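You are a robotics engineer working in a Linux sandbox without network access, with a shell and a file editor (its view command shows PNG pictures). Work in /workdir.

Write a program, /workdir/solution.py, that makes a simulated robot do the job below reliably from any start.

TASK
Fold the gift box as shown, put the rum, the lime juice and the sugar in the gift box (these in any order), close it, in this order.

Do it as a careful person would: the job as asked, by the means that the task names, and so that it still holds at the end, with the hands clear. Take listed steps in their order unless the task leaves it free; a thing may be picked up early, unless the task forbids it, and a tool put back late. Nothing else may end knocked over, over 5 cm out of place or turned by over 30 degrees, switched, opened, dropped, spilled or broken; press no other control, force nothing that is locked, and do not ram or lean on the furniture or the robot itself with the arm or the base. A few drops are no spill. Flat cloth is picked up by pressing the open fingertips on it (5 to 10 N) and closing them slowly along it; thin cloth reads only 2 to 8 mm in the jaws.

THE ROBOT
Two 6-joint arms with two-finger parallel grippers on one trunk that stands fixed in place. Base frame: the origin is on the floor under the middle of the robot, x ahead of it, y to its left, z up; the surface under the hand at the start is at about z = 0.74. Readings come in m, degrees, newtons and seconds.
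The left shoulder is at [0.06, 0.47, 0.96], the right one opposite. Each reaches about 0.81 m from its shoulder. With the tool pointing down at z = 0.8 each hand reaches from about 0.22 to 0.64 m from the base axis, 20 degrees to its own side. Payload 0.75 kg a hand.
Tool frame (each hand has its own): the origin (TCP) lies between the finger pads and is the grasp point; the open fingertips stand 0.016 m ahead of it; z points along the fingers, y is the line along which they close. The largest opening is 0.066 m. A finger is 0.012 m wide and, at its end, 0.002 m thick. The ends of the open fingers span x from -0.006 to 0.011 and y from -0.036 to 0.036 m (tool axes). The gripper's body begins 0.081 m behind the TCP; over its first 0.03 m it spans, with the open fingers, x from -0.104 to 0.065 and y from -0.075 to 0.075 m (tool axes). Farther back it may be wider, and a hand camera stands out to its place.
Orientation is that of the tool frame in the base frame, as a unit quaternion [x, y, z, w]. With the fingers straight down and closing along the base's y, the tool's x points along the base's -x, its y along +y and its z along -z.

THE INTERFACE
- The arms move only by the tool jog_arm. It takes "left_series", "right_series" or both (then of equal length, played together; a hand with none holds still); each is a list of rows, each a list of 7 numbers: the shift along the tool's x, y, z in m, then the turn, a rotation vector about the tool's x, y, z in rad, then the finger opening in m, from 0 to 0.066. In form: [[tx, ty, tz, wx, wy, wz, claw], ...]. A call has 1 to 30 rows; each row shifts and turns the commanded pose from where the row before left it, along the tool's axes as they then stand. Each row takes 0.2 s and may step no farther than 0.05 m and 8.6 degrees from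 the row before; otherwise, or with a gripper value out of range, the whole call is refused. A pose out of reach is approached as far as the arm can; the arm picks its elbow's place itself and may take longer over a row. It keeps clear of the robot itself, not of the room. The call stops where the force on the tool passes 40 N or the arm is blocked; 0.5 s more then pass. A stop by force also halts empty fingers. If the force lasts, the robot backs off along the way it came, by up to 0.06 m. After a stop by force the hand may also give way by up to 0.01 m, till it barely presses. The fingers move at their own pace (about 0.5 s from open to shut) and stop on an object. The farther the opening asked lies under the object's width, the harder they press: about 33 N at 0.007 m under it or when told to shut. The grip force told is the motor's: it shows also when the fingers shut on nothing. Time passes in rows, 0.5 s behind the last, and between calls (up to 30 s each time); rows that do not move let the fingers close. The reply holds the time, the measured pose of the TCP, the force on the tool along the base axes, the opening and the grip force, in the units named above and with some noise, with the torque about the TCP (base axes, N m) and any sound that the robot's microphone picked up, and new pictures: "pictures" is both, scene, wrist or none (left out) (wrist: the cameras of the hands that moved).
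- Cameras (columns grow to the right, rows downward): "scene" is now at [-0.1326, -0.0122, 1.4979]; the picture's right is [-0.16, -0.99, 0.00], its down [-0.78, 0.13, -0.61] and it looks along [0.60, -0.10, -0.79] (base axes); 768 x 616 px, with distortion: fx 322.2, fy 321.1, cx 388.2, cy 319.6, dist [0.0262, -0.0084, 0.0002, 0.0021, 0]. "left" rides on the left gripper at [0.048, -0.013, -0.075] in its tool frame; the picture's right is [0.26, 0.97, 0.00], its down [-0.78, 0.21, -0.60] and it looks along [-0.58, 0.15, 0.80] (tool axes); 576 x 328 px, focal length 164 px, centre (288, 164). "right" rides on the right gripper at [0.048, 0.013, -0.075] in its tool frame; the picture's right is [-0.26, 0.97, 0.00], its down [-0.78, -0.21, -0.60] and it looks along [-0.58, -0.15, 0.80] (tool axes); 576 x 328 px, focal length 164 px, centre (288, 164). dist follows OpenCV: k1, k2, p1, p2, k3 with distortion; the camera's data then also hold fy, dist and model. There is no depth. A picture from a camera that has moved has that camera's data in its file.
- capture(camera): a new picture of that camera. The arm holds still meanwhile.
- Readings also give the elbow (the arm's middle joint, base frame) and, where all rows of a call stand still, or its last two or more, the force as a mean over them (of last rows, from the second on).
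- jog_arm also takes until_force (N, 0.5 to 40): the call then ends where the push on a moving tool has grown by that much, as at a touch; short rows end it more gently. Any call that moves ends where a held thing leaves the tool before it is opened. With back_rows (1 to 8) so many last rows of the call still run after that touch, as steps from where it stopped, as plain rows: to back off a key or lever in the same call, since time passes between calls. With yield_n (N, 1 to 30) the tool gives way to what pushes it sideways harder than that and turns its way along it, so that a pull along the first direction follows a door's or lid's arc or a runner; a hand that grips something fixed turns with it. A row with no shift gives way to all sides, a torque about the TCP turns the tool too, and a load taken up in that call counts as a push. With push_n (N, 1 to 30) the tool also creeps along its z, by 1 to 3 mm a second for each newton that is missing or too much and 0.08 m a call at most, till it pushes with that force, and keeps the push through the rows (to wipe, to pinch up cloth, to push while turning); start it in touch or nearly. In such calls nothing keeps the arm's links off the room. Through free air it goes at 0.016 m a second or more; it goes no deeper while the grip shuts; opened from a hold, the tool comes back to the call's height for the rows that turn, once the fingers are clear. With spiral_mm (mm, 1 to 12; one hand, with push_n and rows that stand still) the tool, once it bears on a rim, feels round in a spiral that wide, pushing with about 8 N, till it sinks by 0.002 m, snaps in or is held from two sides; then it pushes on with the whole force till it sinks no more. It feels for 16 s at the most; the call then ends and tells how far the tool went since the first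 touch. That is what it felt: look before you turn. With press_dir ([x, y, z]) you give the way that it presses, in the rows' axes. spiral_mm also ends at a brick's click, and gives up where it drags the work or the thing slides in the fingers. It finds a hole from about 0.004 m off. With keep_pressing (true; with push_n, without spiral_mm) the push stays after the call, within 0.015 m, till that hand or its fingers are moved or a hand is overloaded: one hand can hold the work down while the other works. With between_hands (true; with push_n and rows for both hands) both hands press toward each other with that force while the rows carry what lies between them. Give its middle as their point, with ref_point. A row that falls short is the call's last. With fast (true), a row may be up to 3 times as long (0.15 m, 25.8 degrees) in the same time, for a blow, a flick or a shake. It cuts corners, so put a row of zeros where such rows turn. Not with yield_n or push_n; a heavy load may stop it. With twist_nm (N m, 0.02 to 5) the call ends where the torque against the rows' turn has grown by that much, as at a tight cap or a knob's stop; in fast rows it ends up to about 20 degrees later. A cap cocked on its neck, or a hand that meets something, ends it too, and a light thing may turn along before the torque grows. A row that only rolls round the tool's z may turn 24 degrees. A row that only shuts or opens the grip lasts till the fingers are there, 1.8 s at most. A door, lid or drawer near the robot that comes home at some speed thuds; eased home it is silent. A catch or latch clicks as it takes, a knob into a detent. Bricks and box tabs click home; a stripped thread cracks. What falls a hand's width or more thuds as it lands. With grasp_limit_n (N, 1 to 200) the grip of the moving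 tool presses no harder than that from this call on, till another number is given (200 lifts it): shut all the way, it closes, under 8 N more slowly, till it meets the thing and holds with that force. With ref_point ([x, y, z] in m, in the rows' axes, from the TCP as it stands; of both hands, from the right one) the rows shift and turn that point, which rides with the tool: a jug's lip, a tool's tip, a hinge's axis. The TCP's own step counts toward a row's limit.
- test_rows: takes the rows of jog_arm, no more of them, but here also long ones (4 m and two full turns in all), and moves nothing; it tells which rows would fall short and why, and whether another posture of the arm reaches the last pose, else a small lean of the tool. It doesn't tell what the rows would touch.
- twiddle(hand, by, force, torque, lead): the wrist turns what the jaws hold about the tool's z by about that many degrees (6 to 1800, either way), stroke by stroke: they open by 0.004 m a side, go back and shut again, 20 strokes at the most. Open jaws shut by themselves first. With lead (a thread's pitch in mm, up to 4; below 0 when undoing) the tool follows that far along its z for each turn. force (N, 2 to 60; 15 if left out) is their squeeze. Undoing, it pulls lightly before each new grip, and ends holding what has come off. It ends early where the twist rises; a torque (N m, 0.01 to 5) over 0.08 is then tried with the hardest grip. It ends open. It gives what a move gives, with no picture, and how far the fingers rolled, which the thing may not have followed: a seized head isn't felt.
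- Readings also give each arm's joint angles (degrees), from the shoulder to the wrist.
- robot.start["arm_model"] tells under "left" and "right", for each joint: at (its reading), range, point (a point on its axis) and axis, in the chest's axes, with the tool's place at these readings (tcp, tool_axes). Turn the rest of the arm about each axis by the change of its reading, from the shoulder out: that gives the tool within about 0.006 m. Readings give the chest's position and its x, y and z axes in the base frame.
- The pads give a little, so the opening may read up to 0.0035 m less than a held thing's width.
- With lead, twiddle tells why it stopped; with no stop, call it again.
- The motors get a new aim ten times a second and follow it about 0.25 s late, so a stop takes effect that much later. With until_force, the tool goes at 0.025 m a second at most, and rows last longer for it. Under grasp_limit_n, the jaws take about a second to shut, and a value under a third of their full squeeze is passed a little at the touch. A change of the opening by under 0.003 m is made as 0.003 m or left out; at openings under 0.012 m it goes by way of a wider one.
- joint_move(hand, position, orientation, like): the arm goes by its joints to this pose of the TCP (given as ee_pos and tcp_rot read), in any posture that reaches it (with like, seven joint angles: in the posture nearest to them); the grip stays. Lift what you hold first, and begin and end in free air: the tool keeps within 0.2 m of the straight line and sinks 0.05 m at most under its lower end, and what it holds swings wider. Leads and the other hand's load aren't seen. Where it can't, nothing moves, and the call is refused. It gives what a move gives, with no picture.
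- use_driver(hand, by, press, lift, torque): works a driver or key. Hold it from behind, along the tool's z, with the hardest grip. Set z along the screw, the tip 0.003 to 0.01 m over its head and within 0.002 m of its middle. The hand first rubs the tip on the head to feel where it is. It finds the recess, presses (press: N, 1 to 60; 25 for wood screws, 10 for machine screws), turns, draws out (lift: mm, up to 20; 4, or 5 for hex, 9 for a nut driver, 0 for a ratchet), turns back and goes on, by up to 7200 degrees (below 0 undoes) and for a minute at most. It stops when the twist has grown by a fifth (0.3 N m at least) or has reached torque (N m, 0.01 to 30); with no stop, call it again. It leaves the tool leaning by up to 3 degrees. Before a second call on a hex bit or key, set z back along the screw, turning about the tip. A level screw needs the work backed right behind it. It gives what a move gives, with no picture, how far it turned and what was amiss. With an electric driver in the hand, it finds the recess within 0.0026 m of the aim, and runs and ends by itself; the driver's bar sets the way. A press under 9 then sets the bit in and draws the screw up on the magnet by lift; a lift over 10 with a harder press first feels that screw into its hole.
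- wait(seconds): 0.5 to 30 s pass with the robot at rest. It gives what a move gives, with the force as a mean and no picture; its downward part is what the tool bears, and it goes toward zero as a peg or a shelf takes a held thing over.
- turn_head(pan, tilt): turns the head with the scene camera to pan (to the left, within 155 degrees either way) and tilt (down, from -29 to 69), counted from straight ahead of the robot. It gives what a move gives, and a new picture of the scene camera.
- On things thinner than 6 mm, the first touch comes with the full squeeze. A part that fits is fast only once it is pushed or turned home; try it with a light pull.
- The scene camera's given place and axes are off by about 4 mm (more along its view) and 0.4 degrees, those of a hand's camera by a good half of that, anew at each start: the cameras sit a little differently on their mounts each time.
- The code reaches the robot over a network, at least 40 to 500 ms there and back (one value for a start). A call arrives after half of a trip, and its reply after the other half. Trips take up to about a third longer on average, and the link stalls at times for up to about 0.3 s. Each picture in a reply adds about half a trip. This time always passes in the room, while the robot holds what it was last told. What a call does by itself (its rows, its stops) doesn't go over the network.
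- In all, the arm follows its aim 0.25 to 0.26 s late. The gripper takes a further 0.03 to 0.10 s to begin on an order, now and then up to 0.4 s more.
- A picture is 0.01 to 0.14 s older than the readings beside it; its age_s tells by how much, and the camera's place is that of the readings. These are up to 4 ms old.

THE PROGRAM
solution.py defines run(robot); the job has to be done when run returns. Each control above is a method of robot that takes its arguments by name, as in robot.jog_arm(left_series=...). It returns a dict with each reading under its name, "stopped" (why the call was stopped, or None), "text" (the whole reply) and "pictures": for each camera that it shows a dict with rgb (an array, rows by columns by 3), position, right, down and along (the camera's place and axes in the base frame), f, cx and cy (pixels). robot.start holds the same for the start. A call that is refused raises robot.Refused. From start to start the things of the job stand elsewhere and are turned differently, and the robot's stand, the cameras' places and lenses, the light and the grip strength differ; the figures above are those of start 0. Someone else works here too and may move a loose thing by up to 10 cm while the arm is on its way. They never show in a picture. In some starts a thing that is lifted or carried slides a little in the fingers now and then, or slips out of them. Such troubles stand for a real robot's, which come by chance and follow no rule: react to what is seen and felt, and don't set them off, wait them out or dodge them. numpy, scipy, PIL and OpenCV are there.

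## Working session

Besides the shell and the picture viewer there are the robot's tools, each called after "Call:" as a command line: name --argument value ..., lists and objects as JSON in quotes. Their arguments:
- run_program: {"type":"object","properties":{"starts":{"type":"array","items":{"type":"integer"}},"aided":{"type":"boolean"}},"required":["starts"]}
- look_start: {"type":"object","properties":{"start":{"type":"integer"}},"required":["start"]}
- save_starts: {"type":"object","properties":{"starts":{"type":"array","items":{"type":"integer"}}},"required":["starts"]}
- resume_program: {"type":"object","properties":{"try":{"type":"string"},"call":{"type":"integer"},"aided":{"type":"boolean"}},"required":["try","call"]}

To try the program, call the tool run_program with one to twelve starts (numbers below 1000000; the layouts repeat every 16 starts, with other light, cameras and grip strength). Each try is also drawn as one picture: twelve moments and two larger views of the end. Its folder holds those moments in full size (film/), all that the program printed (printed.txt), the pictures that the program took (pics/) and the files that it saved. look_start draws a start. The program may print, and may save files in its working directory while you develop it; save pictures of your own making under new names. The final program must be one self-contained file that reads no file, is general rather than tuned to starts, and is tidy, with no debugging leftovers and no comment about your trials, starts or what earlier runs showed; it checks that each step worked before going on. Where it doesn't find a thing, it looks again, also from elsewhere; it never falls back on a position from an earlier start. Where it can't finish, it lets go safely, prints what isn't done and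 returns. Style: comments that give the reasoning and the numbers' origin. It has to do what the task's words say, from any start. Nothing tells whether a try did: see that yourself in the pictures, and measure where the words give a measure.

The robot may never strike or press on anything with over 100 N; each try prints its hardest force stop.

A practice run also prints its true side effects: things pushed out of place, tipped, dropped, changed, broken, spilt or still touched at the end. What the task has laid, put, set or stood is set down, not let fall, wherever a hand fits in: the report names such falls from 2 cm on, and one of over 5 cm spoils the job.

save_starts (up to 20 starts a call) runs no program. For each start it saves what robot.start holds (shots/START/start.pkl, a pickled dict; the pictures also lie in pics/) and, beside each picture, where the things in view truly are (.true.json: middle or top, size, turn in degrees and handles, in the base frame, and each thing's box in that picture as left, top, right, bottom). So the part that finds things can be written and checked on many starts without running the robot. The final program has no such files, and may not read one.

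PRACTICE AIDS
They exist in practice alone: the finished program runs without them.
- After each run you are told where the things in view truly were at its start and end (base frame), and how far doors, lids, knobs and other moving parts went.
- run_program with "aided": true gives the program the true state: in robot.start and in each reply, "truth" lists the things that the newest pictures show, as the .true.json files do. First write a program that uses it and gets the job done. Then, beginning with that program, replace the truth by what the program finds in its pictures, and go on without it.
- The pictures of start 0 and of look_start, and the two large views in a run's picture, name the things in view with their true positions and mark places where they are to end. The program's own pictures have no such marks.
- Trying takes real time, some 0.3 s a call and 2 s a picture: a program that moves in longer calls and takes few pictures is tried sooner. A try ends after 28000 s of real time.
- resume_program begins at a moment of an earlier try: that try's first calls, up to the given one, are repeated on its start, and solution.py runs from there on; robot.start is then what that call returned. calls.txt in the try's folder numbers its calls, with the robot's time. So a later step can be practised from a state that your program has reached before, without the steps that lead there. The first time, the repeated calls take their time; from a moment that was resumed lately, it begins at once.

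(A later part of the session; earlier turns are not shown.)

Call:
run_program --starts '[1,2,3,4,6,7,8,10]' --aided true

```text
start 1: the program ran to its end; ended at 476 s after 267 calls; force stops 0; side effects: none; picture: runs/090_start1/film.png
truly, at the start (base frame, m): gift box middle [0.311, 0.087, 0.741], turned -170.0 degrees; rum middle [0.401, 0.343, 0.751], turned 69.0 degrees; gift box inside top [0.311, 0.086, 0.743], turned -170.0 degrees; lime juice middle [0.532, -0.341, 0.75], turned 23.0 degrees; sugar middle [0.294, -0.395, 0.751], turned 91.0 degrees; gift box lid flap middle [0.376, -0.262, 0.741], turned to 0.0 degrees (shut 90.0, open 0.0); gift box lid middle [0.355, -0.15, 0.741], turned to 0.0 degrees (shut 90.0, open 0.0); gift box right lid wing middle [0.249, -0.173, 0.741], turned to 0.0 degrees (shut 90.0, open 0.0); gift box right side middle [0.195, 0.066, 0.741], turned to 0.0 degrees (shut 90.0, open 0.0); gift box left lid wing middle [0.462, -0.134, 0.741], turned to 0.0 degrees (shut 90.0, open 0.0); gift box front wall middle [0.288, 0.208, 0.741], turned to -0.0 degrees (shut 90.0, open 0.0); gift box back wall middle [0.333, -0.034, 0.741], turned to -0.0 degrees (shut 90.0, open 0.0); gift box right front ear middle [0.173, 0.186, 0.741], turned to -0.0 degrees (shut 90.0, open 0.0); gift box wall top middle [0.283, 0.238, 0.741], turned to -0.0 degrees (shut 90.0, open 0.0); gift box left side middle [0.427, 0.109, 0.741], turned to 0.0 degrees (shut 90.0, open 0.0); gift box right back ear middle [0.217, -0.055, 0.741], turned to 0.0 degrees (shut 90.0, open 0.0)
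truly, at the end (base frame, m): gift box middle [0.356, 0.074, 0.742], turned -178.0 degrees; rum middle [0.412, 0.435, 0.751], turned 68.0 degrees; gift box inside top [0.356, 0.072, 0.743], turned -178.0 degrees; lime juice middle [0.529, -0.483, 0.75], turned 23.0 degrees; sugar middle [0.313, -0.44, 0.751], turned 93.0 degrees; gift box lid flap middle [0.37, -0.281, 0.742], turned to 0.2 degrees (shut 90.0, open 0.0); gift box inner wall middle [0.348, 0.256, 0.742], turned to -0.0 degrees (shut 90.0, open 0.0); gift box wall top middle [0.349, 0.227, 0.742], turned to 0.6 degrees (shut 90.0, open 0.0); gift box front wall middle [0.351, 0.197, 0.742], turned to 0.2 degrees (shut 90.0, open 0.0); gift box right front ear middle [0.24, 0.184, 0.768], turned to -41.6 degrees (shut 90.0, open 0.0); gift box left front ear middle [0.468, 0.201, 0.746], turned to 0.1 degrees (shut 90.0, open 0.0); gift box right lid wing middle [0.258, -0.175, 0.742], turned to 0.2 degrees (shut 90.0, open 0.0); gift box lid middle [0.366, -0.167, 0.741], turned to 0.0 degrees (shut 90.0, open 0.0); gift box left lid wing middle [0.473, -0.166, 0.742], turned to 0.4 degrees (shut 90.0, open 0.0); gift box right side middle [0.265, 0.07, 0.768], turned to 90.8 degrees (shut 90.0, open 0.0); gift box left side middle [0.473, 0.079, 0.746], turned to 10.6 degrees (shut 90.0, open 0.0)
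truly, parts that move: gift box lid flap turns from 90 (shut) to 0 (open) degrees: 0 at the start, 0 to 0.3 on the way, 0.2 at the end; gift box lid turns from 90 (shut) to 0 (open) degrees: 0 at the start, -0.3 to 0.1 on the way, 0 at the end; gift box right lid wing turns from 90 (shut) to 0 (open) degrees: 0 at the start, 0 to 0.2 on the way, 0.2 at the end; gift box right side turns from 90 (shut) to 0 (open) degrees: 0 at the start, -0.1 to 161.6 on the way, 90.8 at the end; gift box left lid wing turns from 90 (shut) to 0 (open) degrees: 0 at the start, 0 to 0.4 on the way, 0.4 at the end; gift box front wall turns from 90 (shut) to 0 (open) degrees: -0 at the start, -0.1 to 0.5 on the way, 0.2 at the end; gift box back wall turns from 90 (shut) to 0 (open) degrees: -0 at the start, -0.1 to 0.3 on the way, -0 at the end; gift box right front ear turns from 90 (shut) to 0 (open) degrees: -0 at the start, -78.9 to 0.1 on the way, -41.6 at the end
tuck the front ears: the fingers missed the ear
tuck the front ears: the fingers missed the ear
tuck the front ears: the fingers missed the ear
GAVE UP 5 tuck the front ears

start 2: the program ran to its end; ended at 807 s after 397 calls; force stops 0; side effects: none; picture: runs/090_start2/film.png
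truly, at the start (base frame, m): gift box middle [0.467, 0.046, 0.741], turned -170.0 degrees; rum middle [0.461, 0.421, 0.751], turned 130.0 degrees; gift box inside top [0.467, 0.044, 0.743], turned -170.0 degrees; lime juice middle [0.501, -0.428, 0.75], turned -160.0 degrees; sugar middle [0.352, -0.358, 0.751], turned 93.0 degrees; gift box right front ear middle [0.329, 0.146, 0.741], turned to -0.0 degrees (shut 90.0, open 0.0); gift box right lid wing middle [0.403, -0.214, 0.741], turned to 0.0 degrees (shut 90.0, open 0.0); gift box right side middle [0.351, 0.025, 0.741], turned to 0.0 degrees (shut 90.0, open 0.0); gift box right back ear middle [0.372, -0.096, 0.741], turned to 0.0 degrees (shut 90.0, open 0.0); gift box lid middle [0.509, -0.192, 0.741], turned to 0.0 degrees (shut 90.0, open 0.0); gift box front wall middle [0.446, 0.167, 0.741], turned to -0.0 degrees (shut 90.0, open 0.0); gift box wall top middle [0.44, 0.196, 0.741], turned to -0.0 degrees (shut 90.0, open 0.0); gift box inner wall middle [0.435, 0.225, 0.741], turned to -0.0 degrees (shut 90.0, open 0.0); gift box lid flap middle [0.528, -0.304, 0.741], turned to 0.0 degrees (shut 90.0, open 0.0); gift box back wall middle [0.488, -0.076, 0.741], turned to -0.0 degrees (shut 90.0, open 0.0); gift box left lid wing middle [0.616, -0.177, 0.741], turned to 0.0 degrees (shut 90.0, open 0.0)
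truly, at the end (base frame, m): gift box middle [0.355, 0.071, 0.741], turned -178.0 degrees; rum middle [0.454, 0.435, 0.751], turned 128.0 degrees; gift box inside top [0.355, 0.069, 0.743], turned -178.0 degrees; lime juice middle [0.503, -0.481, 0.75], turned -162.0 degrees; sugar middle [0.35, -0.441, 0.751], turned 93.0 degrees; gift box lid flap middle [0.369, -0.283, 0.742], turned to 0.2 degrees (shut 90.0, open 0.0); gift box inner wall middle [0.348, 0.253, 0.742], turned to -0.1 degrees (shut 90.0, open 0.0); gift box wall top middle [0.349, 0.224, 0.742], turned to 0.2 degrees (shut 90.0, open 0.0); gift box front wall middle [0.35, 0.194, 0.742], turned to 0.1 degrees (shut 90.0, open 0.0); gift box right front ear middle [0.24, 0.182, 0.769], turned to -41.8 degrees (shut 90.0, open 0.0); gift box left front ear middle [0.465, 0.198, 0.755], turned to 0.0 degrees (shut 90.0, open 0.0); gift box right lid wing middle [0.257, -0.178, 0.742], turned to 0.1 degrees (shut 90.0, open 0.0); gift box lid middle [0.365, -0.17, 0.741], turned to 0.0 degrees (shut 90.0, open 0.0); gift box left lid wing middle [0.473, -0.169, 0.742], turned to 0.1 degrees (shut 90.0, open 0.0); gift box right side middle [0.264, 0.067, 0.768], turned to 91.7 degrees (shut 90.0, open 0.0); gift box left side middle [0.47, 0.076, 0.755], turned to 29.6 degrees (shut 90.0, open 0.0)
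truly, parts that move: gift box right front ear turns from 90 (shut) to 0 (open) degrees: -0 at the start, -78.8 to -0 on the way, -41.8 at the end; gift box right lid wing turns from 90 (shut) to 0 (open) degrees: 0 at the start, 0 to 0.2 on the way, 0.1 at the end; gift box right side turns from 90 (shut) to 0 (open) degrees: 0 at the start, 0 to 161.3 on the way, 91.7 at the end; gift box right back ear turns from 90 (shut) to 0 (open) degrees: 0 at the start, -78.9 to 0.2 on the way, -41.8 at the end; gift box lid turns from 90 (shut) to 0 (open) degrees: 0 at the start, -0.5 to 0.1 on the way, 0 at the end; gift box front wall turns from 90 (shut) to 0 (open) degrees: -0 at the start, -0.1 to 0.4 on the way, 0.1 at the end; gift box wall top turns from 90 (shut) to 0 (open) degrees: -0 at the start, -0 to 0.5 on the way, 0.2 at the end; gift box inner wall turns from 90 (shut) to 0 (open) degrees: -0 at the start, -0.1 to -0 on the way, -0.1 at the end
fold the far side: the side doesn't stand
tuck the front ears: the fingers missed the ear
tuck the front ears: the fingers missed the ear
tuck the front ears: the fingers missed the ear
GAVE UP 5 tuck the front ears

start 3: the program ran to its end; ended at 1830 s after 809 calls; force stops 0; side effects: none; picture: runs/090_start3/film.png
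truly, at the start (base frame, m): gift box middle [0.406, 0.18, 0.741], turned -170.0 degrees; rum middle [0.437, 0.473, 0.751], turned 61.0 degrees; gift box inside top [0.406, 0.178, 0.743], turned -170.0 degrees; lime juice middle [0.546, -0.368, 0.75], turned 36.0 degrees; sugar middle [0.319, -0.218, 0.751], turned -130.0 degrees; gift box right lid wing middle [0.343, -0.08, 0.741], turned to 0.0 degrees (shut 90.0, open 0.0); gift box lid middle [0.448, -0.058, 0.741], turned to 0.0 degrees (shut 90.0, open 0.0); gift box right back ear middle [0.311, 0.039, 0.741], turned to 0.0 degrees (shut 90.0, open 0.0); gift box right side middle [0.29, 0.159, 0.741], turned to 0.0 degrees (shut 90.0, open 0.0); gift box lid flap middle [0.468, -0.169, 0.741], turned to 0.0 degrees (shut 90.0, open 0.0); gift box front wall middle [0.384, 0.301, 0.741], turned to -0.0 degrees (shut 90.0, open 0.0); gift box back wall middle [0.428, 0.059, 0.741], turned to -0.0 degrees (shut 90.0, open 0.0); gift box right front ear middle [0.268, 0.28, 0.741], turned to -0.0 degrees (shut 90.0, open 0.0); gift box wall top middle [0.379, 0.331, 0.741], turned to -0.0 degrees (shut 90.0, open 0.0); gift box left side middle [0.522, 0.201, 0.741], turned to 0.0 degrees (shut 90.0, open 0.0); gift box inner wall middle [0.374, 0.36, 0.741], turned to -0.0 degrees (shut 90.0, open 0.0)
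truly, at the end (base frame, m): gift box middle [0.362, 0.068, 0.741], turned -179.0 degrees; rum middle [0.401, 0.084, 0.754], turned -179.0 degrees; lime juice middle [0.314, 0.094, 0.753], turned -180.0 degrees; sugar middle [0.358, 0.01, 0.754], turned 1.0 degrees; gift box wall top middle [0.36, 0.162, 0.795], turned to 84.7 degrees (shut 90.0, open 0.0); gift box front wall middle [0.36, 0.165, 0.768], turned to 89.5 degrees (shut 90.0, open 0.0); gift box inner wall middle [0.36, 0.158, 0.769], turned to 94.5 degrees (shut 90.0, open 0.0); gift box lid flap middle [0.36, 0.154, 0.774], turned to 88.1 degrees (shut 90.0, open 0.0); gift box lid middle [0.362, 0.061, 0.795], turned to 91.7 degrees (shut 90.0, open 0.0); gift box right lid wing middle [0.277, 0.063, 0.774], turned to 96.0 degrees (shut 90.0, open 0.0); gift box right side middle [0.27, 0.066, 0.768], turned to 89.6 degrees (shut 90.0, open 0.0); gift box left lid wing middle [0.446, 0.067, 0.774], turned to 98.4 degrees (shut 90.0, open 0.0); gift box left side middle [0.453, 0.07, 0.768], turned to 89.6 degrees (shut 90.0, open 0.0)
truly, parts that move: gift box right lid wing turns from 90 (shut) to 0 (open) degrees: 0 at the start, 0 to 164.7 on the way, 96 at the end; gift box lid turns from 90 (shut) to 0 (open) degrees: 0 at the start, -1.5 to 113.9 on the way, 91.7 at the end; gift box right back ear turns from 90 (shut) to 0 (open) degrees: 0 at the start, -78.9 to 172 on the way, 93 at the end; gift box right side turns from 90 (shut) to 0 (open) degrees: 0 at the start, -0.1 to 161.6 on the way, 89.6 at the end; gift box lid flap turns from 90 (shut) to 0 (open) degrees: 0 at the start, -11.4 to 144.2 on the way, 88.1 at the end; gift box front wall turns from 90 (shut) to 0 (open) degrees: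 -0 at the start, -0.1 to 90.5 on the way, 89.5 at the end; gift box back wall turns from 90 (shut) to 0 (open) degrees: -0 at the start, -1.8 to 90.8 on the way, 88 at the end; gift box right front ear turns from 90 (shut) to 0 (open) degrees: -0 at the start, -78.9 to 140.3 on the way, 89.9 at the end
fold the near side: the side doesn't stand

start 4: the program ran to its end; ended at 1587 s after 714 calls; force stops 0; side effects: none; picture: runs/090_start4/film.png
truly, at the start (base frame, m): gift box middle [0.354, 0.116, 0.741], turned -160.0 degrees; rum middle [0.667, 0.346, 0.751], turned 132.0 degrees; gift box inside top [0.354, 0.115, 0.743], turned -160.0 degrees; lime juice middle [0.549, -0.358, 0.75], turned 116.0 degrees; sugar middle [0.424, -0.319, 0.751], turned -66.0 degrees; gift box front wall middle [0.312, 0.232, 0.741], turned to -0.0 degrees (shut 90.0, open 0.0); gift box wall top middle [0.301, 0.26, 0.741], turned to -0.0 degrees (shut 90.0, open 0.0); gift box right side middle [0.242, 0.076, 0.741], turned to 0.0 degrees (shut 90.0, open 0.0); gift box right front ear middle [0.201, 0.191, 0.741], turned to -0.0 degrees (shut 90.0, open 0.0); gift box inner wall middle [0.291, 0.288, 0.741], turned to 0.0 degrees (shut 90.0, open 0.0); gift box left side middle [0.465, 0.157, 0.741], turned to 0.0 degrees (shut 90.0, open 0.0); gift box left front ear middle [0.423, 0.272, 0.741], turned to -0.0 degrees (shut 90.0, open 0.0); gift box back wall middle [0.396, 0.0, 0.741], turned to -0.0 degrees (shut 90.0, open 0.0); gift box right lid wing middle [0.336, -0.151, 0.741], turned to 0.0 degrees (shut 90.0, open 0.0); gift box right back ear middle [0.284, -0.039, 0.741], turned to 0.0 degrees (shut 90.0, open 0.0); gift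 box lid flap middle [0.474, -0.217, 0.741], turned to 0.0 degrees (shut 90.0, open 0.0)
truly, at the end (base frame, m): gift box middle [0.366, 0.072, 0.741], turned 179.0 degrees; rum middle [0.409, 0.089, 0.754], turned 179.0 degrees; gift box inside top [0.366, 0.07, 0.743], turned 179.0 degrees; lime juice middle [0.322, 0.085, 0.753], turned -177.0 degrees; sugar middle [0.363, 0.013, 0.754], turned -1.0 degrees; gift box wall top middle [0.367, 0.165, 0.795], turned to 81.8 degrees (shut 90.0, open 0.0); gift box front wall middle [0.367, 0.169, 0.768], turned to 89.5 degrees (shut 90.0, open 0.0); gift box inner wall middle [0.367, 0.162, 0.769], turned to 97.4 degrees (shut 90.0, open 0.0); gift box lid middle [0.364, -0.047, 0.874], turned to 46.0 degrees (shut 90.0, open 0.0); gift box lid flap middle [0.365, -0.014, 0.968], turned to 72.7 degrees (shut 90.0, open 0.0); gift box right side middle [0.274, 0.073, 0.768], turned to 89.3 degrees (shut 90.0, open 0.0); gift box right lid wing middle [0.277, -0.024, 0.875], turned to 89.0 degrees (shut 90.0, open 0.0); gift box left lid wing middle [0.449, -0.027, 0.875], turned to 97.3 degrees (shut 90.0, open 0.0); gift box left side middle [0.458, 0.07, 0.768], turned to 88.9 degrees (shut 90.0, open 0.0); gift box back wall middle [0.364, -0.042, 0.762], turned to 51.0 degrees (shut 90.0, open 0.0)
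truly, parts that move: gift box front wall turns from 90 (shut) to 0 (open) degrees: -0 at the start, -0.1 to 90.4 on the way, 89.5 at the end; gift box wall top turns from 90 (shut) to 0 (open) degrees: -0 at the start, -0 to 97.3 on the way, 81.8 at the end; gift box right side turns from 90 (shut) to 0 (open) degrees: 0 at the start, 0 to 161.3 on the way, 89.3 at the end; gift box right front ear turns from 90 (shut) to 0 (open) degrees: -0 at the start, -78.8 to 137.6 on the way, 89.6 at the end; gift box inner wall turns from 90 (shut) to 0 (open) degrees: 0 at the start, 0 to 109.9 on the way, 97.4 at the end; gift box left side turns from 90 (shut) to 0 (open) degrees: 0 at the start, -0.1 to 161.1 on the way, 88.9 at the end; gift box left front ear turns from 90 (shut) to 0 (open) degrees: -0 at the start, -78.4 to 138.5 on the way, 89.6 at the end; gift box back wall turns from 90 (shut) to 0 (open) degrees: -0 at the start, -2 to 90.8 on the way, 51 at the end
close the box: the lid doesn't stay shut
close the box: the lid doesn't stay shut
close the box: the lid doesn't stay shut
GAVE UP 21 close the box

start 6: the program ran to its end; ended at 1325 s after 632 calls; force stops 0; side effects: none; picture: runs/090_start6/film.png
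truly, at the start (base frame, m): gift box middle [0.31, -0.081, 0.741], turned 162.0 degrees; rum middle [0.446, 0.311, 0.751], turned 176.0 degrees; gift box inside top [0.31, -0.082, 0.743], turned 162.0 degrees; lime juice middle [0.476, -0.393, 0.75], turned -163.0 degrees; sugar middle [0.368, -0.46, 0.751], turned -113.0 degrees; gift box left lid wing middle [0.339, -0.347, 0.741], turned to 0.0 degrees (shut 90.0, open 0.0); gift box lid middle [0.237, -0.31, 0.741], turned to 0.0 degrees (shut 90.0, open 0.0); gift box lid flap middle [0.202, -0.418, 0.741], turned to 0.0 degrees (shut 90.0, open 0.0); gift box left back ear middle [0.385, -0.233, 0.741], turned to 0.0 degrees (shut 90.0, open 0.0); gift box front wall middle [0.348, 0.037, 0.741], turned to -0.0 degrees (shut 90.0, open 0.0); gift box wall top middle [0.357, 0.065, 0.741], turned to -0.0 degrees (shut 90.0, open 0.0); gift box right front ear middle [0.235, 0.072, 0.741], turned to -0.0 degrees (shut 90.0, open 0.0); gift box inner wall middle [0.366, 0.093, 0.741], turned to -0.0 degrees (shut 90.0, open 0.0); gift box right side middle [0.198, -0.045, 0.741], turned to 0.0 degrees (shut 90.0, open 0.0); gift box back wall middle [0.273, -0.198, 0.741], turned to -0.0 degrees (shut 90.0, open 0.0); gift box left front ear middle [0.46, 0.0, 0.741], turned to -0.0 degrees (shut 90.0, open 0.0)
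truly, at the end (base frame, m): gift box middle [0.374, 0.071, 0.741], turned -179.0 degrees; rum middle [0.416, 0.084, 0.754], turned -179.0 degrees; gift box inside top [0.374, 0.069, 0.743], turned -179.0 degrees; lime juice middle [0.329, 0.099, 0.753], turned -179.0 degrees; sugar middle [0.369, 0.012, 0.754], turned 4.0 degrees; gift box wall top middle [0.372, 0.164, 0.795], turned to 80.2 degrees (shut 90.0, open 0.0); gift box front wall middle [0.372, 0.167, 0.768], turned to 89.5 degrees (shut 90.0, open 0.0); gift box inner wall middle [0.372, 0.16, 0.77], turned to 98.9 degrees (shut 90.0, open 0.0); gift box lid flap middle [0.377, -0.057, 0.972], turned to 73.2 degrees (shut 90.0, open 0.0); gift box lid middle [0.377, -0.069, 0.872], turned to 36.7 degrees (shut 90.0, open 0.0); gift box right lid wing middle [0.291, -0.051, 0.878], turned to 94.2 degrees (shut 90.0, open 0.0); gift box left lid wing middle [0.462, -0.047, 0.878], turned to 94.1 degrees (shut 90.0, open 0.0); gift box right side middle [0.282, 0.069, 0.768], turned to 88.7 degrees (shut 90.0, open 0.0); gift box left side middle [0.466, 0.073, 0.768], turned to 88.7 degrees (shut 90.0, open 0.0); gift box back wall middle [0.376, -0.044, 0.761], turned to 48.3 degrees (shut 90.0, open 0.0); gift box right back ear middle [0.313, -0.02, 0.769], turned to 97.8 degrees (shut 90.0, open 0.0)
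truly, parts that move: gift box left lid wing turns from 90 (shut) to 0 (open) degrees: 0 at the start, 0 to 162.9 on the way, 94.1 at the end; gift box lid turns from 90 (shut) to 0 (open) degrees: 0 at the start, -1.5 to 114.1 on the way, 36.7 at the end; gift box lid flap turns from 90 (shut) to 0 (open) degrees: 0 at the start, -17 to 141.2 on the way, 73.2 at the end; gift box left back ear turns from 90 (shut) to 0 (open) degrees: 0 at the start, -75.4 to 172 on the way, 97.9 at the end; gift box front wall turns from 90 (shut) to 0 (open) degrees: -0 at the start, -0.1 to 90.5 on the way, 89.5 at the end; gift box wall top turns from 90 (shut) to 0 (open) degrees: -0 at the start, -0 to 97.4 on the way, 80.2 at the end; gift box right front ear turns from 90 (shut) to 0 (open) degrees: -0 at the start, -73 to 141.2 on the way, 89.6 at the end; gift box inner wall turns from 90 (shut) to 0 (open) degrees: -0 at the start, -0 to 110.1 on the way, 98.9 at the end

start 7: the program ran to its end; ended at 1420 s after 626 calls; force stops 0; side effects: none; picture: runs/090_start7/film.png
truly, at the start (base frame, m): gift box middle [0.445, 0.128, 0.741], turned 160.0 degrees; rum middle [0.425, 0.418, 0.751], turned 18.0 degrees; gift box inside top [0.445, 0.126, 0.743], turned 160.0 degrees; lime juice middle [0.71, -0.382, 0.75], turned 52.0 degrees; sugar middle [0.423, -0.338, 0.751], turned 54.0 degrees; gift box right side middle [0.334, 0.168, 0.741], turned to 0.0 degrees (shut 90.0, open 0.0); gift box right front ear middle [0.376, 0.283, 0.741], turned to -0.0 degrees (shut 90.0, open 0.0); gift box front wall middle [0.487, 0.244, 0.741], turned to -0.0 degrees (shut 90.0, open 0.0); gift box lid flap middle [0.324, -0.206, 0.741],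 turned to 0.0 degrees (shut 90.0, open 0.0); gift box lid middle [0.363, -0.099, 0.741], turned to 0.0 degrees (shut 90.0, open 0.0); gift box right back ear middle [0.293, 0.053, 0.741], turned to 0.0 degrees (shut 90.0, open 0.0); gift box wall top middle [0.497, 0.272, 0.741], turned to -0.0 degrees (shut 90.0, open 0.0); gift box right lid wing middle [0.26, -0.066, 0.741], turned to 0.0 degrees (shut 90.0, open 0.0); gift box back wall middle [0.403, 0.012, 0.741], turned to -0.0 degrees (shut 90.0, open 0.0); gift box inner wall middle [0.507, 0.299, 0.741], turned to -0.0 degrees (shut 90.0, open 0.0); gift box left lid wing middle [0.463, -0.139, 0.741], turned to 0.0 degrees (shut 90.0, open 0.0)
truly, at the end (base frame, m): gift box middle [0.364, 0.072, 0.741], turned -180.0 degrees; rum middle [0.409, 0.079, 0.754], turned -176.0 degrees; gift box inside top [0.364, 0.07, 0.743], turned -180.0 degrees; lime juice middle [0.321, 0.098, 0.753], turned -180.0 degrees; sugar middle [0.358, 0.02, 0.754], turned -179.0 degrees; gift box wall top middle [0.364, 0.166, 0.795], turned to 82.2 degrees (shut 90.0, open 0.0); gift box front wall middle [0.364, 0.169, 0.768], turned to 89.5 degrees (shut 90.0, open 0.0); gift box inner wall middle [0.364, 0.162, 0.769], turned to 97.0 degrees (shut 90.0, open 0.0); gift box lid flap middle [0.365, -0.054, 0.971], turned to 74.3 degrees (shut 90.0, open 0.0); gift box lid middle [0.365, -0.067, 0.872], turned to 37.2 degrees (shut 90.0, open 0.0); gift box right lid wing middle [0.279, -0.047, 0.878], turned to 93.3 degrees (shut 90.0, open 0.0); gift box left lid wing middle [0.45, -0.047, 0.878], turned to 95.2 degrees (shut 90.0, open 0.0); gift box right side middle [0.272, 0.072, 0.768], turned to 89.3 degrees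 (shut 90.0, open 0.0); gift box left side middle [0.456, 0.072, 0.768], turned to 89.9 degrees (shut 90.0, open 0.0); gift box back wall middle [0.365, -0.042, 0.761], turned to 48.1 degrees (shut 90.0, open 0.0)
truly, parts that move: gift box right side turns from 90 (shut) to 0 (open) degrees: 0 at the start, 0 to 161.4 on the way, 89.3 at the end; gift box right front ear turns from 90 (shut) to 0 (open) degrees: -0 at the start, -78.8 to 134.4 on the way, 89.6 at the end; gift box front wall turns from 90 (shut) to 0 (open) degrees: -0 at the start, -0.1 to 90.5 on the way, 89.5 at the end; gift box lid flap turns from 90 (shut) to 0 (open) degrees: 0 at the start, -9.5 to 138.4 on the way, 74.3 at the end; gift box lid turns from 90 (shut) to 0 (open) degrees: 0 at the start, -2.2 to 98.8 on the way, 37.2 at the end; gift box right back ear turns from 90 (shut) to 0 (open) degrees: 0 at the start, -78.9 to 172 on the way, 95.1 at the end; gift box wall top turns from 90 (shut) to 0 (open) degrees: -0 at the start, -0 to 97.4 on the way, 82.2 at the end; gift box right lid wing turns from 90 (shut) to 0 (open) degrees: 0 at the start, 0 to 160.1 on the way, 93.3 at the end

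start 8: the program ran to its end; ended at 1180 s after 588 calls; force stops 0; side effects: none; picture: runs/090_start8/film.png
truly, at the start (base frame, m): gift box middle [0.431, 0.099, 0.741], turned 146.0 degrees; rum middle [0.298, 0.509, 0.751], turned 49.0 degrees; gift box inside top [0.43, 0.097, 0.743], turned 146.0 degrees; lime juice middle [0.48, -0.233, 0.75], turned -150.0 degrees; sugar middle [0.364, -0.393, 0.751], turned -129.0 degrees; gift box lid middle [0.297, -0.102, 0.741], turned to 0.0 degrees (shut 90.0, open 0.0); gift box left lid wing middle [0.384, -0.165, 0.741], turned to 0.0 degrees (shut 90.0, open 0.0); gift box lid flap middle [0.234, -0.196, 0.741], turned to 0.0 degrees (shut 90.0, open 0.0); gift box back wall middle [0.362, -0.004, 0.741], turned to -0.0 degrees (shut 90.0, open 0.0); gift box left back ear middle [0.461, -0.069, 0.741], turned to 0.0 degrees (shut 90.0, open 0.0); gift box right lid wing middle [0.205, -0.045, 0.741], turned to 0.0 degrees (shut 90.0, open 0.0); gift box right side middle [0.333, 0.164, 0.741], turned to 0.0 degrees (shut 90.0, open 0.0); gift box right back ear middle [0.265, 0.063, 0.741], turned to 0.0 degrees (shut 90.0, open 0.0); gift box right front ear middle [0.401, 0.266, 0.741], turned to -0.0 degrees (shut 90.0, open 0.0); gift box front wall middle [0.5, 0.201, 0.741], turned to -0.0 degrees (shut 90.0, open 0.0); gift box wall top middle [0.516, 0.226, 0.741], turned to -0.0 degrees (shut 90.0, open 0.0)
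truly, at the end (base frame, m): gift box middle [0.366, 0.07, 0.741], turned -179.0 degrees; rum middle [0.407, 0.086, 0.754], turned -179.0 degrees; lime juice middle [0.322, 0.091, 0.753], turned -177.0 degrees; sugar middle [0.362, 0.015, 0.754], turned 3.0 degrees; gift box wall top middle [0.364, 0.164, 0.795], turned to 83.4 degrees (shut 90.0, open 0.0); gift box front wall middle [0.364, 0.167, 0.768], turned to 89.5 degrees (shut 90.0, open 0.0); gift box inner wall middle [0.364, 0.16, 0.769], turned to 95.7 degrees (shut 90.0, open 0.0); gift box lid flap middle [0.364, 0.156, 0.774], turned to 88.2 degrees (shut 90.0, open 0.0); gift box lid middle [0.366, 0.063, 0.795], turned to 91.5 degrees (shut 90.0, open 0.0); gift box right lid wing middle [0.279, 0.065, 0.774], turned to 91.7 degrees (shut 90.0, open 0.0); gift box right side middle [0.274, 0.068, 0.768], turned to 89.6 degrees (shut 90.0, open 0.0); gift box left lid wing middle [0.451, 0.069, 0.775], turned to 95.1 degrees (shut 90.0, open 0.0); gift box left side middle [0.457, 0.072, 0.768], turned to 89.6 degrees (shut 90.0, open 0.0); gift box back wall middle [0.368, -0.027, 0.768], turned to 87.9 degrees (shut 90.0, open 0.0)
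truly, parts that move: gift box lid turns from 90 (shut) to 0 (open) degrees: 0 at the start, -1.5 to 112 on the way, 91.5 at the end; gift box left lid wing turns from 90 (shut) to 0 (open) degrees: 0 at the start, 0 to 165.8 on the way, 95.1 at the end; gift box lid flap turns from 90 (shut) to 0 (open) degrees: 0 at the start, -6.4 to 141.8 on the way, 88.2 at the end; gift box back wall turns from 90 (shut) to 0 (open) degrees: -0 at the start, -1.5 to 90.7 on the way, 87.9 at the end; gift box left back ear turns from 90 (shut) to 0 (open) degrees: 0 at the start, -77.6 to 172 on the way, 92.8 at the end; gift box right lid wing turns from 90 (shut) to 0 (open) degrees: 0 at the start, 0 to 159.1 on the way, 91.7 at the end; gift box right side turns from 90 (shut) to 0 (open) degrees: 0 at the start, 0 to 161 on the way, 89.6 at the end; gift box right back ear turns from 90 (shut) to 0 (open) degrees: 0 at the start, -78.1 to 172 on the way, 92.7 at the end

start 10: the program ran to its end; ended at 1737 s after 913 calls; force stops 3, the hardest at 40 N; side effects: none; picture: runs/090_start10/film.png
truly, at the start (base frame, m): gift box middle [0.432, 0.045, 0.741], turned 157.0 degrees; rum middle [0.528, 0.478, 0.751], turned -114.0 degrees; gift box inside top [0.431, 0.043, 0.743], turned 157.0 degrees; lime juice middle [0.513, -0.306, 0.75], turned 28.0 degrees; sugar middle [0.296, -0.397, 0.751], turned 179.0 degrees; gift box right side middle [0.323, 0.09, 0.741], turned to 0.0 degrees (shut 90.0, open 0.0); gift box right front ear middle [0.37, 0.203, 0.741], turned to -0.0 degrees (shut 90.0, open 0.0); gift box right lid wing middle [0.238, -0.14, 0.741], turned to 0.0 degrees (shut 90.0, open 0.0); gift box right back ear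 middle [0.276, -0.023, 0.741], turned to 0.0 degrees (shut 90.0, open 0.0); gift box front wall middle [0.479, 0.159, 0.741], turned to -0.0 degrees (shut 90.0, open 0.0); gift box lid middle [0.339, -0.178, 0.741], turned to 0.0 degrees (shut 90.0, open 0.0); gift box wall top middle [0.49, 0.186, 0.741], turned to -0.0 degrees (shut 90.0, open 0.0); gift box back wall middle [0.384, -0.069, 0.741], turned to -0.0 degrees (shut 90.0, open 0.0); gift box inner wall middle [0.502, 0.213, 0.741], turned to -0.0 degrees (shut 90.0, open 0.0); gift box lid flap middle [0.296, -0.283, 0.741], turned to 0.0 degrees (shut 90.0, open 0.0); gift box left side middle [0.541, -0.001, 0.741], turned to 0.0 degrees (shut 90.0, open 0.0)
truly, at the end (base frame, m): gift box middle [0.36, 0.063, 0.741], turned 179.0 degrees; rum middle [0.402, 0.079, 0.754], turned 179.0 degrees; gift box inside top [0.36, 0.061, 0.743], turned 179.0 degrees; lime juice middle [0.314, 0.095, 0.753], turned 179.0 degrees; sugar middle [0.355, 0.007, 0.754], turned -2.0 degrees; gift box wall top middle [0.362, 0.157, 0.795], turned to 82.5 degrees (shut 90.0, open 0.0); gift box front wall middle [0.362, 0.16, 0.768], turned to 89.5 degrees (shut 90.0, open 0.0); gift box inner wall middle [0.362, 0.153, 0.769], turned to 96.7 degrees (shut 90.0, open 0.0); gift box lid flap middle [0.358, -0.075, 0.972], turned to 67.7 degrees (shut 90.0, open 0.0); gift box lid middle [0.358, -0.083, 0.87], turned to 36.6 degrees (shut 90.0, open 0.0); gift box right lid wing middle [0.272, -0.061, 0.877], turned to 93.4 degrees (shut 90.0, open 0.0); gift box left lid wing middle [0.444, -0.064, 0.877], turned to 94.1 degrees (shut 90.0, open 0.0); gift box right side middle [0.268, 0.065, 0.768], turned to 88.9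 degrees (shut 90.0, open 0.0); gift box back wall middle [0.358, -0.052, 0.761], turned to 45.8 degrees (shut 90.0, open 0.0); gift box left side middle [0.452, 0.062, 0.768], turned to 88.9 degrees (shut 90.0, open 0.0); gift box right back ear middle [0.296, -0.027, 0.769], turned to 94.5 degrees (shut 90.0, open 0.0)
truly, parts that move: gift box right side turns from 90 (shut) to 0 (open) degrees: 0 at the start, 0 to 161 on the way, 88.9 at the end; gift box right front ear turns from 90 (shut) to 0 (open) degrees: -0 at the start, -78.1 to 138.8 on the way, 89.6 at the end; gift box right lid wing turns from 90 (shut) to 0 (open) degrees: 0 at the start, -0.3 to 162.5 on the way, 93.4 at the end; gift box right back ear turns from 90 (shut) to 0 (open) degrees: 0 at the start, -78.1 to 172 on the way, 94.5 at the end; gift box front wall turns from 90 (shut) to 0 (open) degrees: -0 at the start, -0.1 to 90.7 on the way, 89.5 at the end; gift box lid turns from 90 (shut) to 0 (open) degrees: 0 at the start, -1.5 to 113.6 on the way, 36.6 at the end; gift box wall top turns from 90 (shut) to 0 (open) degrees: -0 at the start, -0 to 97.5 on the way, 82.5 at the end; gift box back wall turns from 90 (shut) to 0 (open) degrees: -0 at the start, -1.5 to 91.4 on the way, 45.8 at the end
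fold the near side: the blank doesn't slide to its place
fold the near side: the side doesn't stand
put in the rum: the rum isn't under the hand
close the box: stopped in row 23 (left hand): the force on the tool passed its limit at 40 N (the readings are
close the box: stopped in row 30 (right hand): the force on the tool passed its limit at 40 N (the readings ar
close the box: stopped in row 26 (right hand): the force on the tool passed its limit at 40 N (the readings ar
GAVE UP 21 close the box
```

```bash
cd /workdir; for s in 4 6 7 10 3 8; do echo START $s; sed -n '/== 1[3]/,/== 14/p;/== 16/,/== 17/p' runs/090_start$s/log.txt | grep -E "end|after" | cut -c1-110; sed -n '/== 21/,$p' runs/090_start$s/log.txt | sed -E 's/ (rum|lime|sugar)\([^)]*\)//g' | grep -v width | cut -c1-190 | head -9; done
```

```text
START 4
   end #427 t900 FL79 LID4 BW-1 box(368 70 742 y0 t0)
   after lift_lid 183 92 #477 t1008 LID81 BW39 box(363 74 756 y-1 t7)
   end #488 t1056 
== 21 close the box
      look #599 left 50 60 1.4 True err [-1.9  2.3] 0.0 |  | est/true fBE 100/86
      look #608 left 221 291 1.4 True err [-3.9 -0.5] 0.6 | box(366 73 741 y0 t0) | est/true fBE 100/86
      look #611 right 62 130 1.2 True err [-2.3 -2.7] 0.7 |  | est/true fBE 100/86
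   after press_lid  #615 t1327 fBE89 nBE94 LID62 BW84
   after press_lid  #620 t1345 fBE99 nBE100 FL75 LID79 BW91
      look #629 scene 368 391 1.2 True err [-4.   1.8] 0.7 | LID46 BW51 box(367 73 741 y0 t0) | est/true 
!! close the box: the lid doesn't stay shut
   FAILED #630 t1376 
START 6
   end #452 t901 FL77 LID5 BW-1 box(362 70 742 y-1 t0)
   after lift_lid 183 92 #502 t1002 LID86 BW7 box(365 74 756 y0 t7)
   end #513 t1049 box(365 70 743 y0 t0)
== 21 close the box
      look #601 left 55 57 1.0 True err [-2.9  4.4] 0.6 |  | est/true 
      look #610 left 219 280 1.6 True err [-4.4 -1.5] 0.1 | LID32 BW42 box(372 71 741 y1 t0) | est/true 
      look #613 right 86 143 1.0 True err [-5.8 -1.2] 0.8 |  | est/true 
   after press_lid  #617 t1277 fBE89 nBE89 LID81 BW87
   after press_lid  #622 t1294 fBE118 nBE118 FL74 LID79 BW91 box(373 71 741 y1 t0)
      look #631 scene 326 401 1.7 True err [-4.1 -0.7] 0.6 | nBE98 LID37 BW48 box(374 71 741 y1 t0) | est/true LID 82/37 BW 95/48
   end #632 t1323 
START 7
   end #426 t929 FL76 LID5 BW1 box(366 72 741 y1 t0)
   after lift_lid 183 92 #476 t1040 LID75 BW15 box(362 73 756 y0 t7)
   end #487 t1089 box(363 69 744 y0 t0)
== 21 close the box
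      look #594 left 45 49 0.6 True err [-1.1  1.5] 0.1 |  | est/true 
      look #603 left 217 276 1.6 True err [-1.4 -0.8] -0.1 | BW36 box(365 71 741 y1 t0) | est/true 
      look #606 right 34 106 0.7 False err [-1.4 -0.8] -0.1 | LID24 | est/true 
      look #607 scene 393 404 0.8 True err [-1.1  1.1] -0.3 |  | est/true 
   after press_lid  #611 t1368 fBE89 nBE89 LID73 BW86 box(365 71 741 y0 t0)
   after press_lid  #616 t1387 fBE112 nBE112 LID78 BW91 box(364 72 741 y0 t0)
      look #625 scene 270 332 1.6 True err [-0.9  1.8] 0.4 | FL74 LID37 BW48 | est/true LID 85/37 BW 93/48
   end #626 t1418 
START 10
   end #642 t1145 FL81 LID7 box(356 71 742 y0 t0)
   after lift_lid 183 92 #692 t1242 LID86 BW37 box(360 76 756 y0 t7)
   end #703 t1287 
== 21 close the box
      look #821 left 59 65 0.9 True err [-3.9 -4. ] -0.4 |  | est/true 
      look #830 left 226 293 1.2 True err [ 4.2 -3.4] -0.8 | BW44 box(359 68 741 y2 t0) | est/true 
      look #833 right 83 154 0.6 True err [ 3.7 -2.3] -0.5 |  | est/true 
   after press_lid  #837 t1574 fBE89 nBE89 FL77 LID80 BW87
      STOP 838 stopped in row 23 (left hand): the force on the tool passed its limit at 40 N (the reading
!! close the box: stopped in row 23 (left hand): the force on the tool passed its limit at 40 N (the readings are from after the stop); the commanded pose is now the measured one
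   FAILED #839 t1579 box(360 68 741 y2 t0)
   FAILED left #840 t1579 
START 3
   end #625 t1351 FL80 LID4 BW-1 box(361 68 742 y0 t0)
   after lift_lid 183 92 #677 t1470 LID88 BW7 box(363 70 755 y0 t7)
   end #688 t1519 box(364 65 742 y0 t0)
== 21 close the box
      look #778 left 56 69 1.3 True err [ 0.6 -2.2] 0.4 |  | est/true LID 43/37
      look #787 left 213 289 2.5 True err [-0.1  0.4] -0.4 | BW44 box(362 69 741 y1 t0) | est/true LID 42/36
      look #790 right 79 148 0.8 True err [-1.6  0.9] -0.2 |  | est/true 
   after press_lid  #794 t1777 fBE89 nBE89 LID80 BW86
   after press_lid  #799 t1796 fBE94 nBE94 FL89 fW98 LID91 BW91
      look #808 scene 326 341 0.8 True err [0.4 3.2] 0.1 | BW89 box(362 68 741 y1 t0) | est/true FL 80/88
   end #809 t1828 
START 8
   end #410 t783 FL77 LID6 BW-1 box(361 69 742 y0 t0)
   after lift_lid 183 92 #460 t878 LID86 BW33 box(363 74 753 y0 t6)
   end #471 t924 
== 21 close the box
      look #557 left 45 47 1.7 True err [-2.9  0.7] 0.2 |  | est/true 
      look #566 left 238 282 1.2 True err [ 0.4 -0.1] -0.3 | LID33 box(366 71 741 y1 t0) | est/true 
      look #569 right 83 152 0.8 True err [ 0.2 -1.6] -0.1 |  | est/true 
   after press_lid  #573 t1133 fBE89 nBE89 LID76 BW86
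   after press_lid  #578 t1150 fBE94 nBE93 FL89 fW95 LID91 BW91
      look #587 scene 309 327 0.5 True err [-0.3 -0.2] 0.2 | BW88 box(366 70 741 y1 t0) | est/true FL 76/88
   end #588 t1179 
```

```bash
cd /workdir; cat dev/replay.py; for s in 1 2 3 10; do echo START $s; sed -n '/== 3/,/== 5/p' runs/090_start$s/log.txt | sed -E 's/ (rum|lime|sugar|box)\([^)]*\)//g; s/err \[[^]]*\] [-0-9.]+ //' | grep -E "==|look .* left|  roll #|after sweep|!!|False" | cut -c1-100 | sed 's/^ *//' | head -24; done
```

```text
"""offline re-run of logged looks"""
import sys,glob,pickle,json,numpy as np
sys.path.insert(0,'/workdir/dev')
exec(''.join(open('/workdir/dev/%s.py'%n).read() for n in ('motion','vision','job','dbg')))
Tracker.look=_look
import geo
class Fake: pass
def looks(run):
    d=glob.glob('/workdir/runs/%s*'%run)[0]; L=pickle.load(open(d+'/looks.pkl','rb'))
    pics=sorted(glob.glob(d+'/pics/*.png')); out=[]
    for r in L:
        best=None
        for f in pics:
            if r['name'] not in f.split('/')[-1]: continue
            p=json.load(open(f.replace('.png','.json')))
            if 'pos' in r: e=np.linalg.norm(np.array(p['position'])-r['pos'])+abs(cv2.imread(f).mean()-r['mean'])
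            elif r['name']=='scene': e=0
            else: e=abs(np.linalg.norm(apply(inverse(r['arms'][r['name']][1]),p['position'])-[.048,-.013*OWN[r['name']],-.091]))
            if best is None or e<best[0]: best=(e,f)
        r['file']=best[1]; out.append(r)
    return out
def tracker(r):
    rb=Fake(); rb.start=geo.start(9); b=Body(rb)
    for h,(q,reading,w) in r['arms'].items(): b.arms[h].q=q; b.arms[h].reading=reading; b.arms[h].width=w
    t=Tracker(b); t.state=r['state'].copy(); t.cov=r['cov'].copy(); t.angles=dict(r['angles']); t.unsure=dict(r['unsure'])
    return t,View(geo.load(r['file']))
START 1
== 3 fold the near side
look #119 left 62 66 0.4 True | | est/true 
roll #133 t229 nS42
look #140 left 75 100 0.6 True |  | est/true 
look #144 left 70 94 0.4 True | | est/true 
after sweep left near side 168 8 0 #155 t267 nFE-42 nBE-42 nS91
look #157 left 70 101 0.6 True |  | est/true nS 95/91
== 4 fold the far side
look #182 left 129 154 0.6 True | | est/true nS 95/91
roll #195 t342 fS11
look #203 left 114 136 3.4 True | | est/true fBE -10/0 fS 102/11 nS 95/91
== 5 tuck the front ears
START 2
== 3 fold the near side
look #124 left 24 61 0.8 False | | est/true 
roll #137 t265 nS44
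look #144 left 39 90 2.1 False |  | est/true nS 0/18
look #149 left 31 95 0.8 False |  | est/true 
after sweep left near side 168 8 0 #161 t307 nFE-42 nBE-42 nS92
look #163 left 70 91 1.4 True |  | est/true nFE -36/-42 nS 95/92
== 4 fold the far side
look #188 left 96 157 0.9 True | | est/true nS 95/92
roll #200 t387 fS4
look #208 left 72 125 1.0 True |  | est/true fS -3/4 nS 96/92
look #212 left 75 149 0.8 True | | est/true fS -2/4 nS 96/92
roll #226 t445 fS43
look #234 left 75 122 1.5 True |  | est/true fS 7/17 nS 97/92
look #238 left 48 147 0.5 False | | est/true fS 7/17 nS 97/92
roll #253 t502 fS62
look #261 left 66 115 0.8 True |  | est/true fS 51/29 nS 97/92
look #265 left 124 181 5.2 True |  | est/true fS 72/29 nS 98/92
after sweep left far side 168 10 20 #274 t547 
look #276 left 64 112 1.3 True |  | est/true fS 48/29 nS 97/92
look #280 left 110 181 5.4 True |  | est/true fS 71/29 nS 99/92
after sweep left far side 168 10 20 #289 t579 
look #291 left 60 116 0.7 True |  | est/true fS 24/29 nS 98/92
!! fold the far side: the side doesn't stand
START 3
== 3 fold the near side
look #105 left 59 65 0.8 True | | est/true 
roll #120 t262
look #127 left 92 105 0.6 True |  | est/true 
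look #130 left 54 66 0.3 True |  | est/true 
roll #145 t306 
look #152 left 92 104 0.5 True |  | est/true 
look #155 left 54 65 0.3 True | | est/true 
roll #168 t347 
look #175 left 91 103 0.5 True |  | est/true 
look #178 left 59 64 0.3 True |  | est/true 
roll #191 t388
look #198 left 92 104 0.5 True |  | est/true 
look #201 left 56 64 0.3 True |  | est/true 
roll #214 t428 
look #221 left 93 105 0.4 True |  | est/true 
!! fold the near side: the side doesn't stand
look #239 left 91 104 0.7 True | | est/true 
look #242 left 55 63 0.4 True |  | est/true 
roll #255 t508
look #262 left 92 103 1.5 True |  | est/true 
look #265 left 54 64 0.5 True |  | est/true 
roll #277 t549 nS5
look #284 left 92 104 0.7 True |  | est/true 
START 10
== 3 fold the near side
!! fold the near side: the blank doesn't slide to its place
look #166 left 92 92 0.7 True | | est/true 
look #169 left 61 63 0.4 True |  | est/true 
roll #184 t327
look #191 left 93 93 0.5 True |  | est/true 
look #194 left 62 62 0.4 True |  | est/true 
roll #206 t358
look #213 left 93 94 0.5 True |  | est/true 
look #216 left 60 61 0.5 True |  | est/true 
roll #230 t391 
look #237 left 93 93 0.6 True |  | est/true 
look #240 left 59 62 0.3 True |  | est/true 
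roll #252 t422 
look #259 left 92 93 0.4 True |  | est/true 
look #262 left 60 63 0.3 True |  | est/true 
roll #275 t454 nS3
look #282 left 93 93 1.3 True |  | est/true 
!! fold the near side: the side doesn't stand
look #300 left 91 91 0.6 True | | est/true 
look #303 left 59 61 0.3 True | | est/true 
roll #315 t517 nS46
look #322 left 88 88 0.6 True |  | est/true 
look #326 left 92 93 0.2 True |  | est/true 
```

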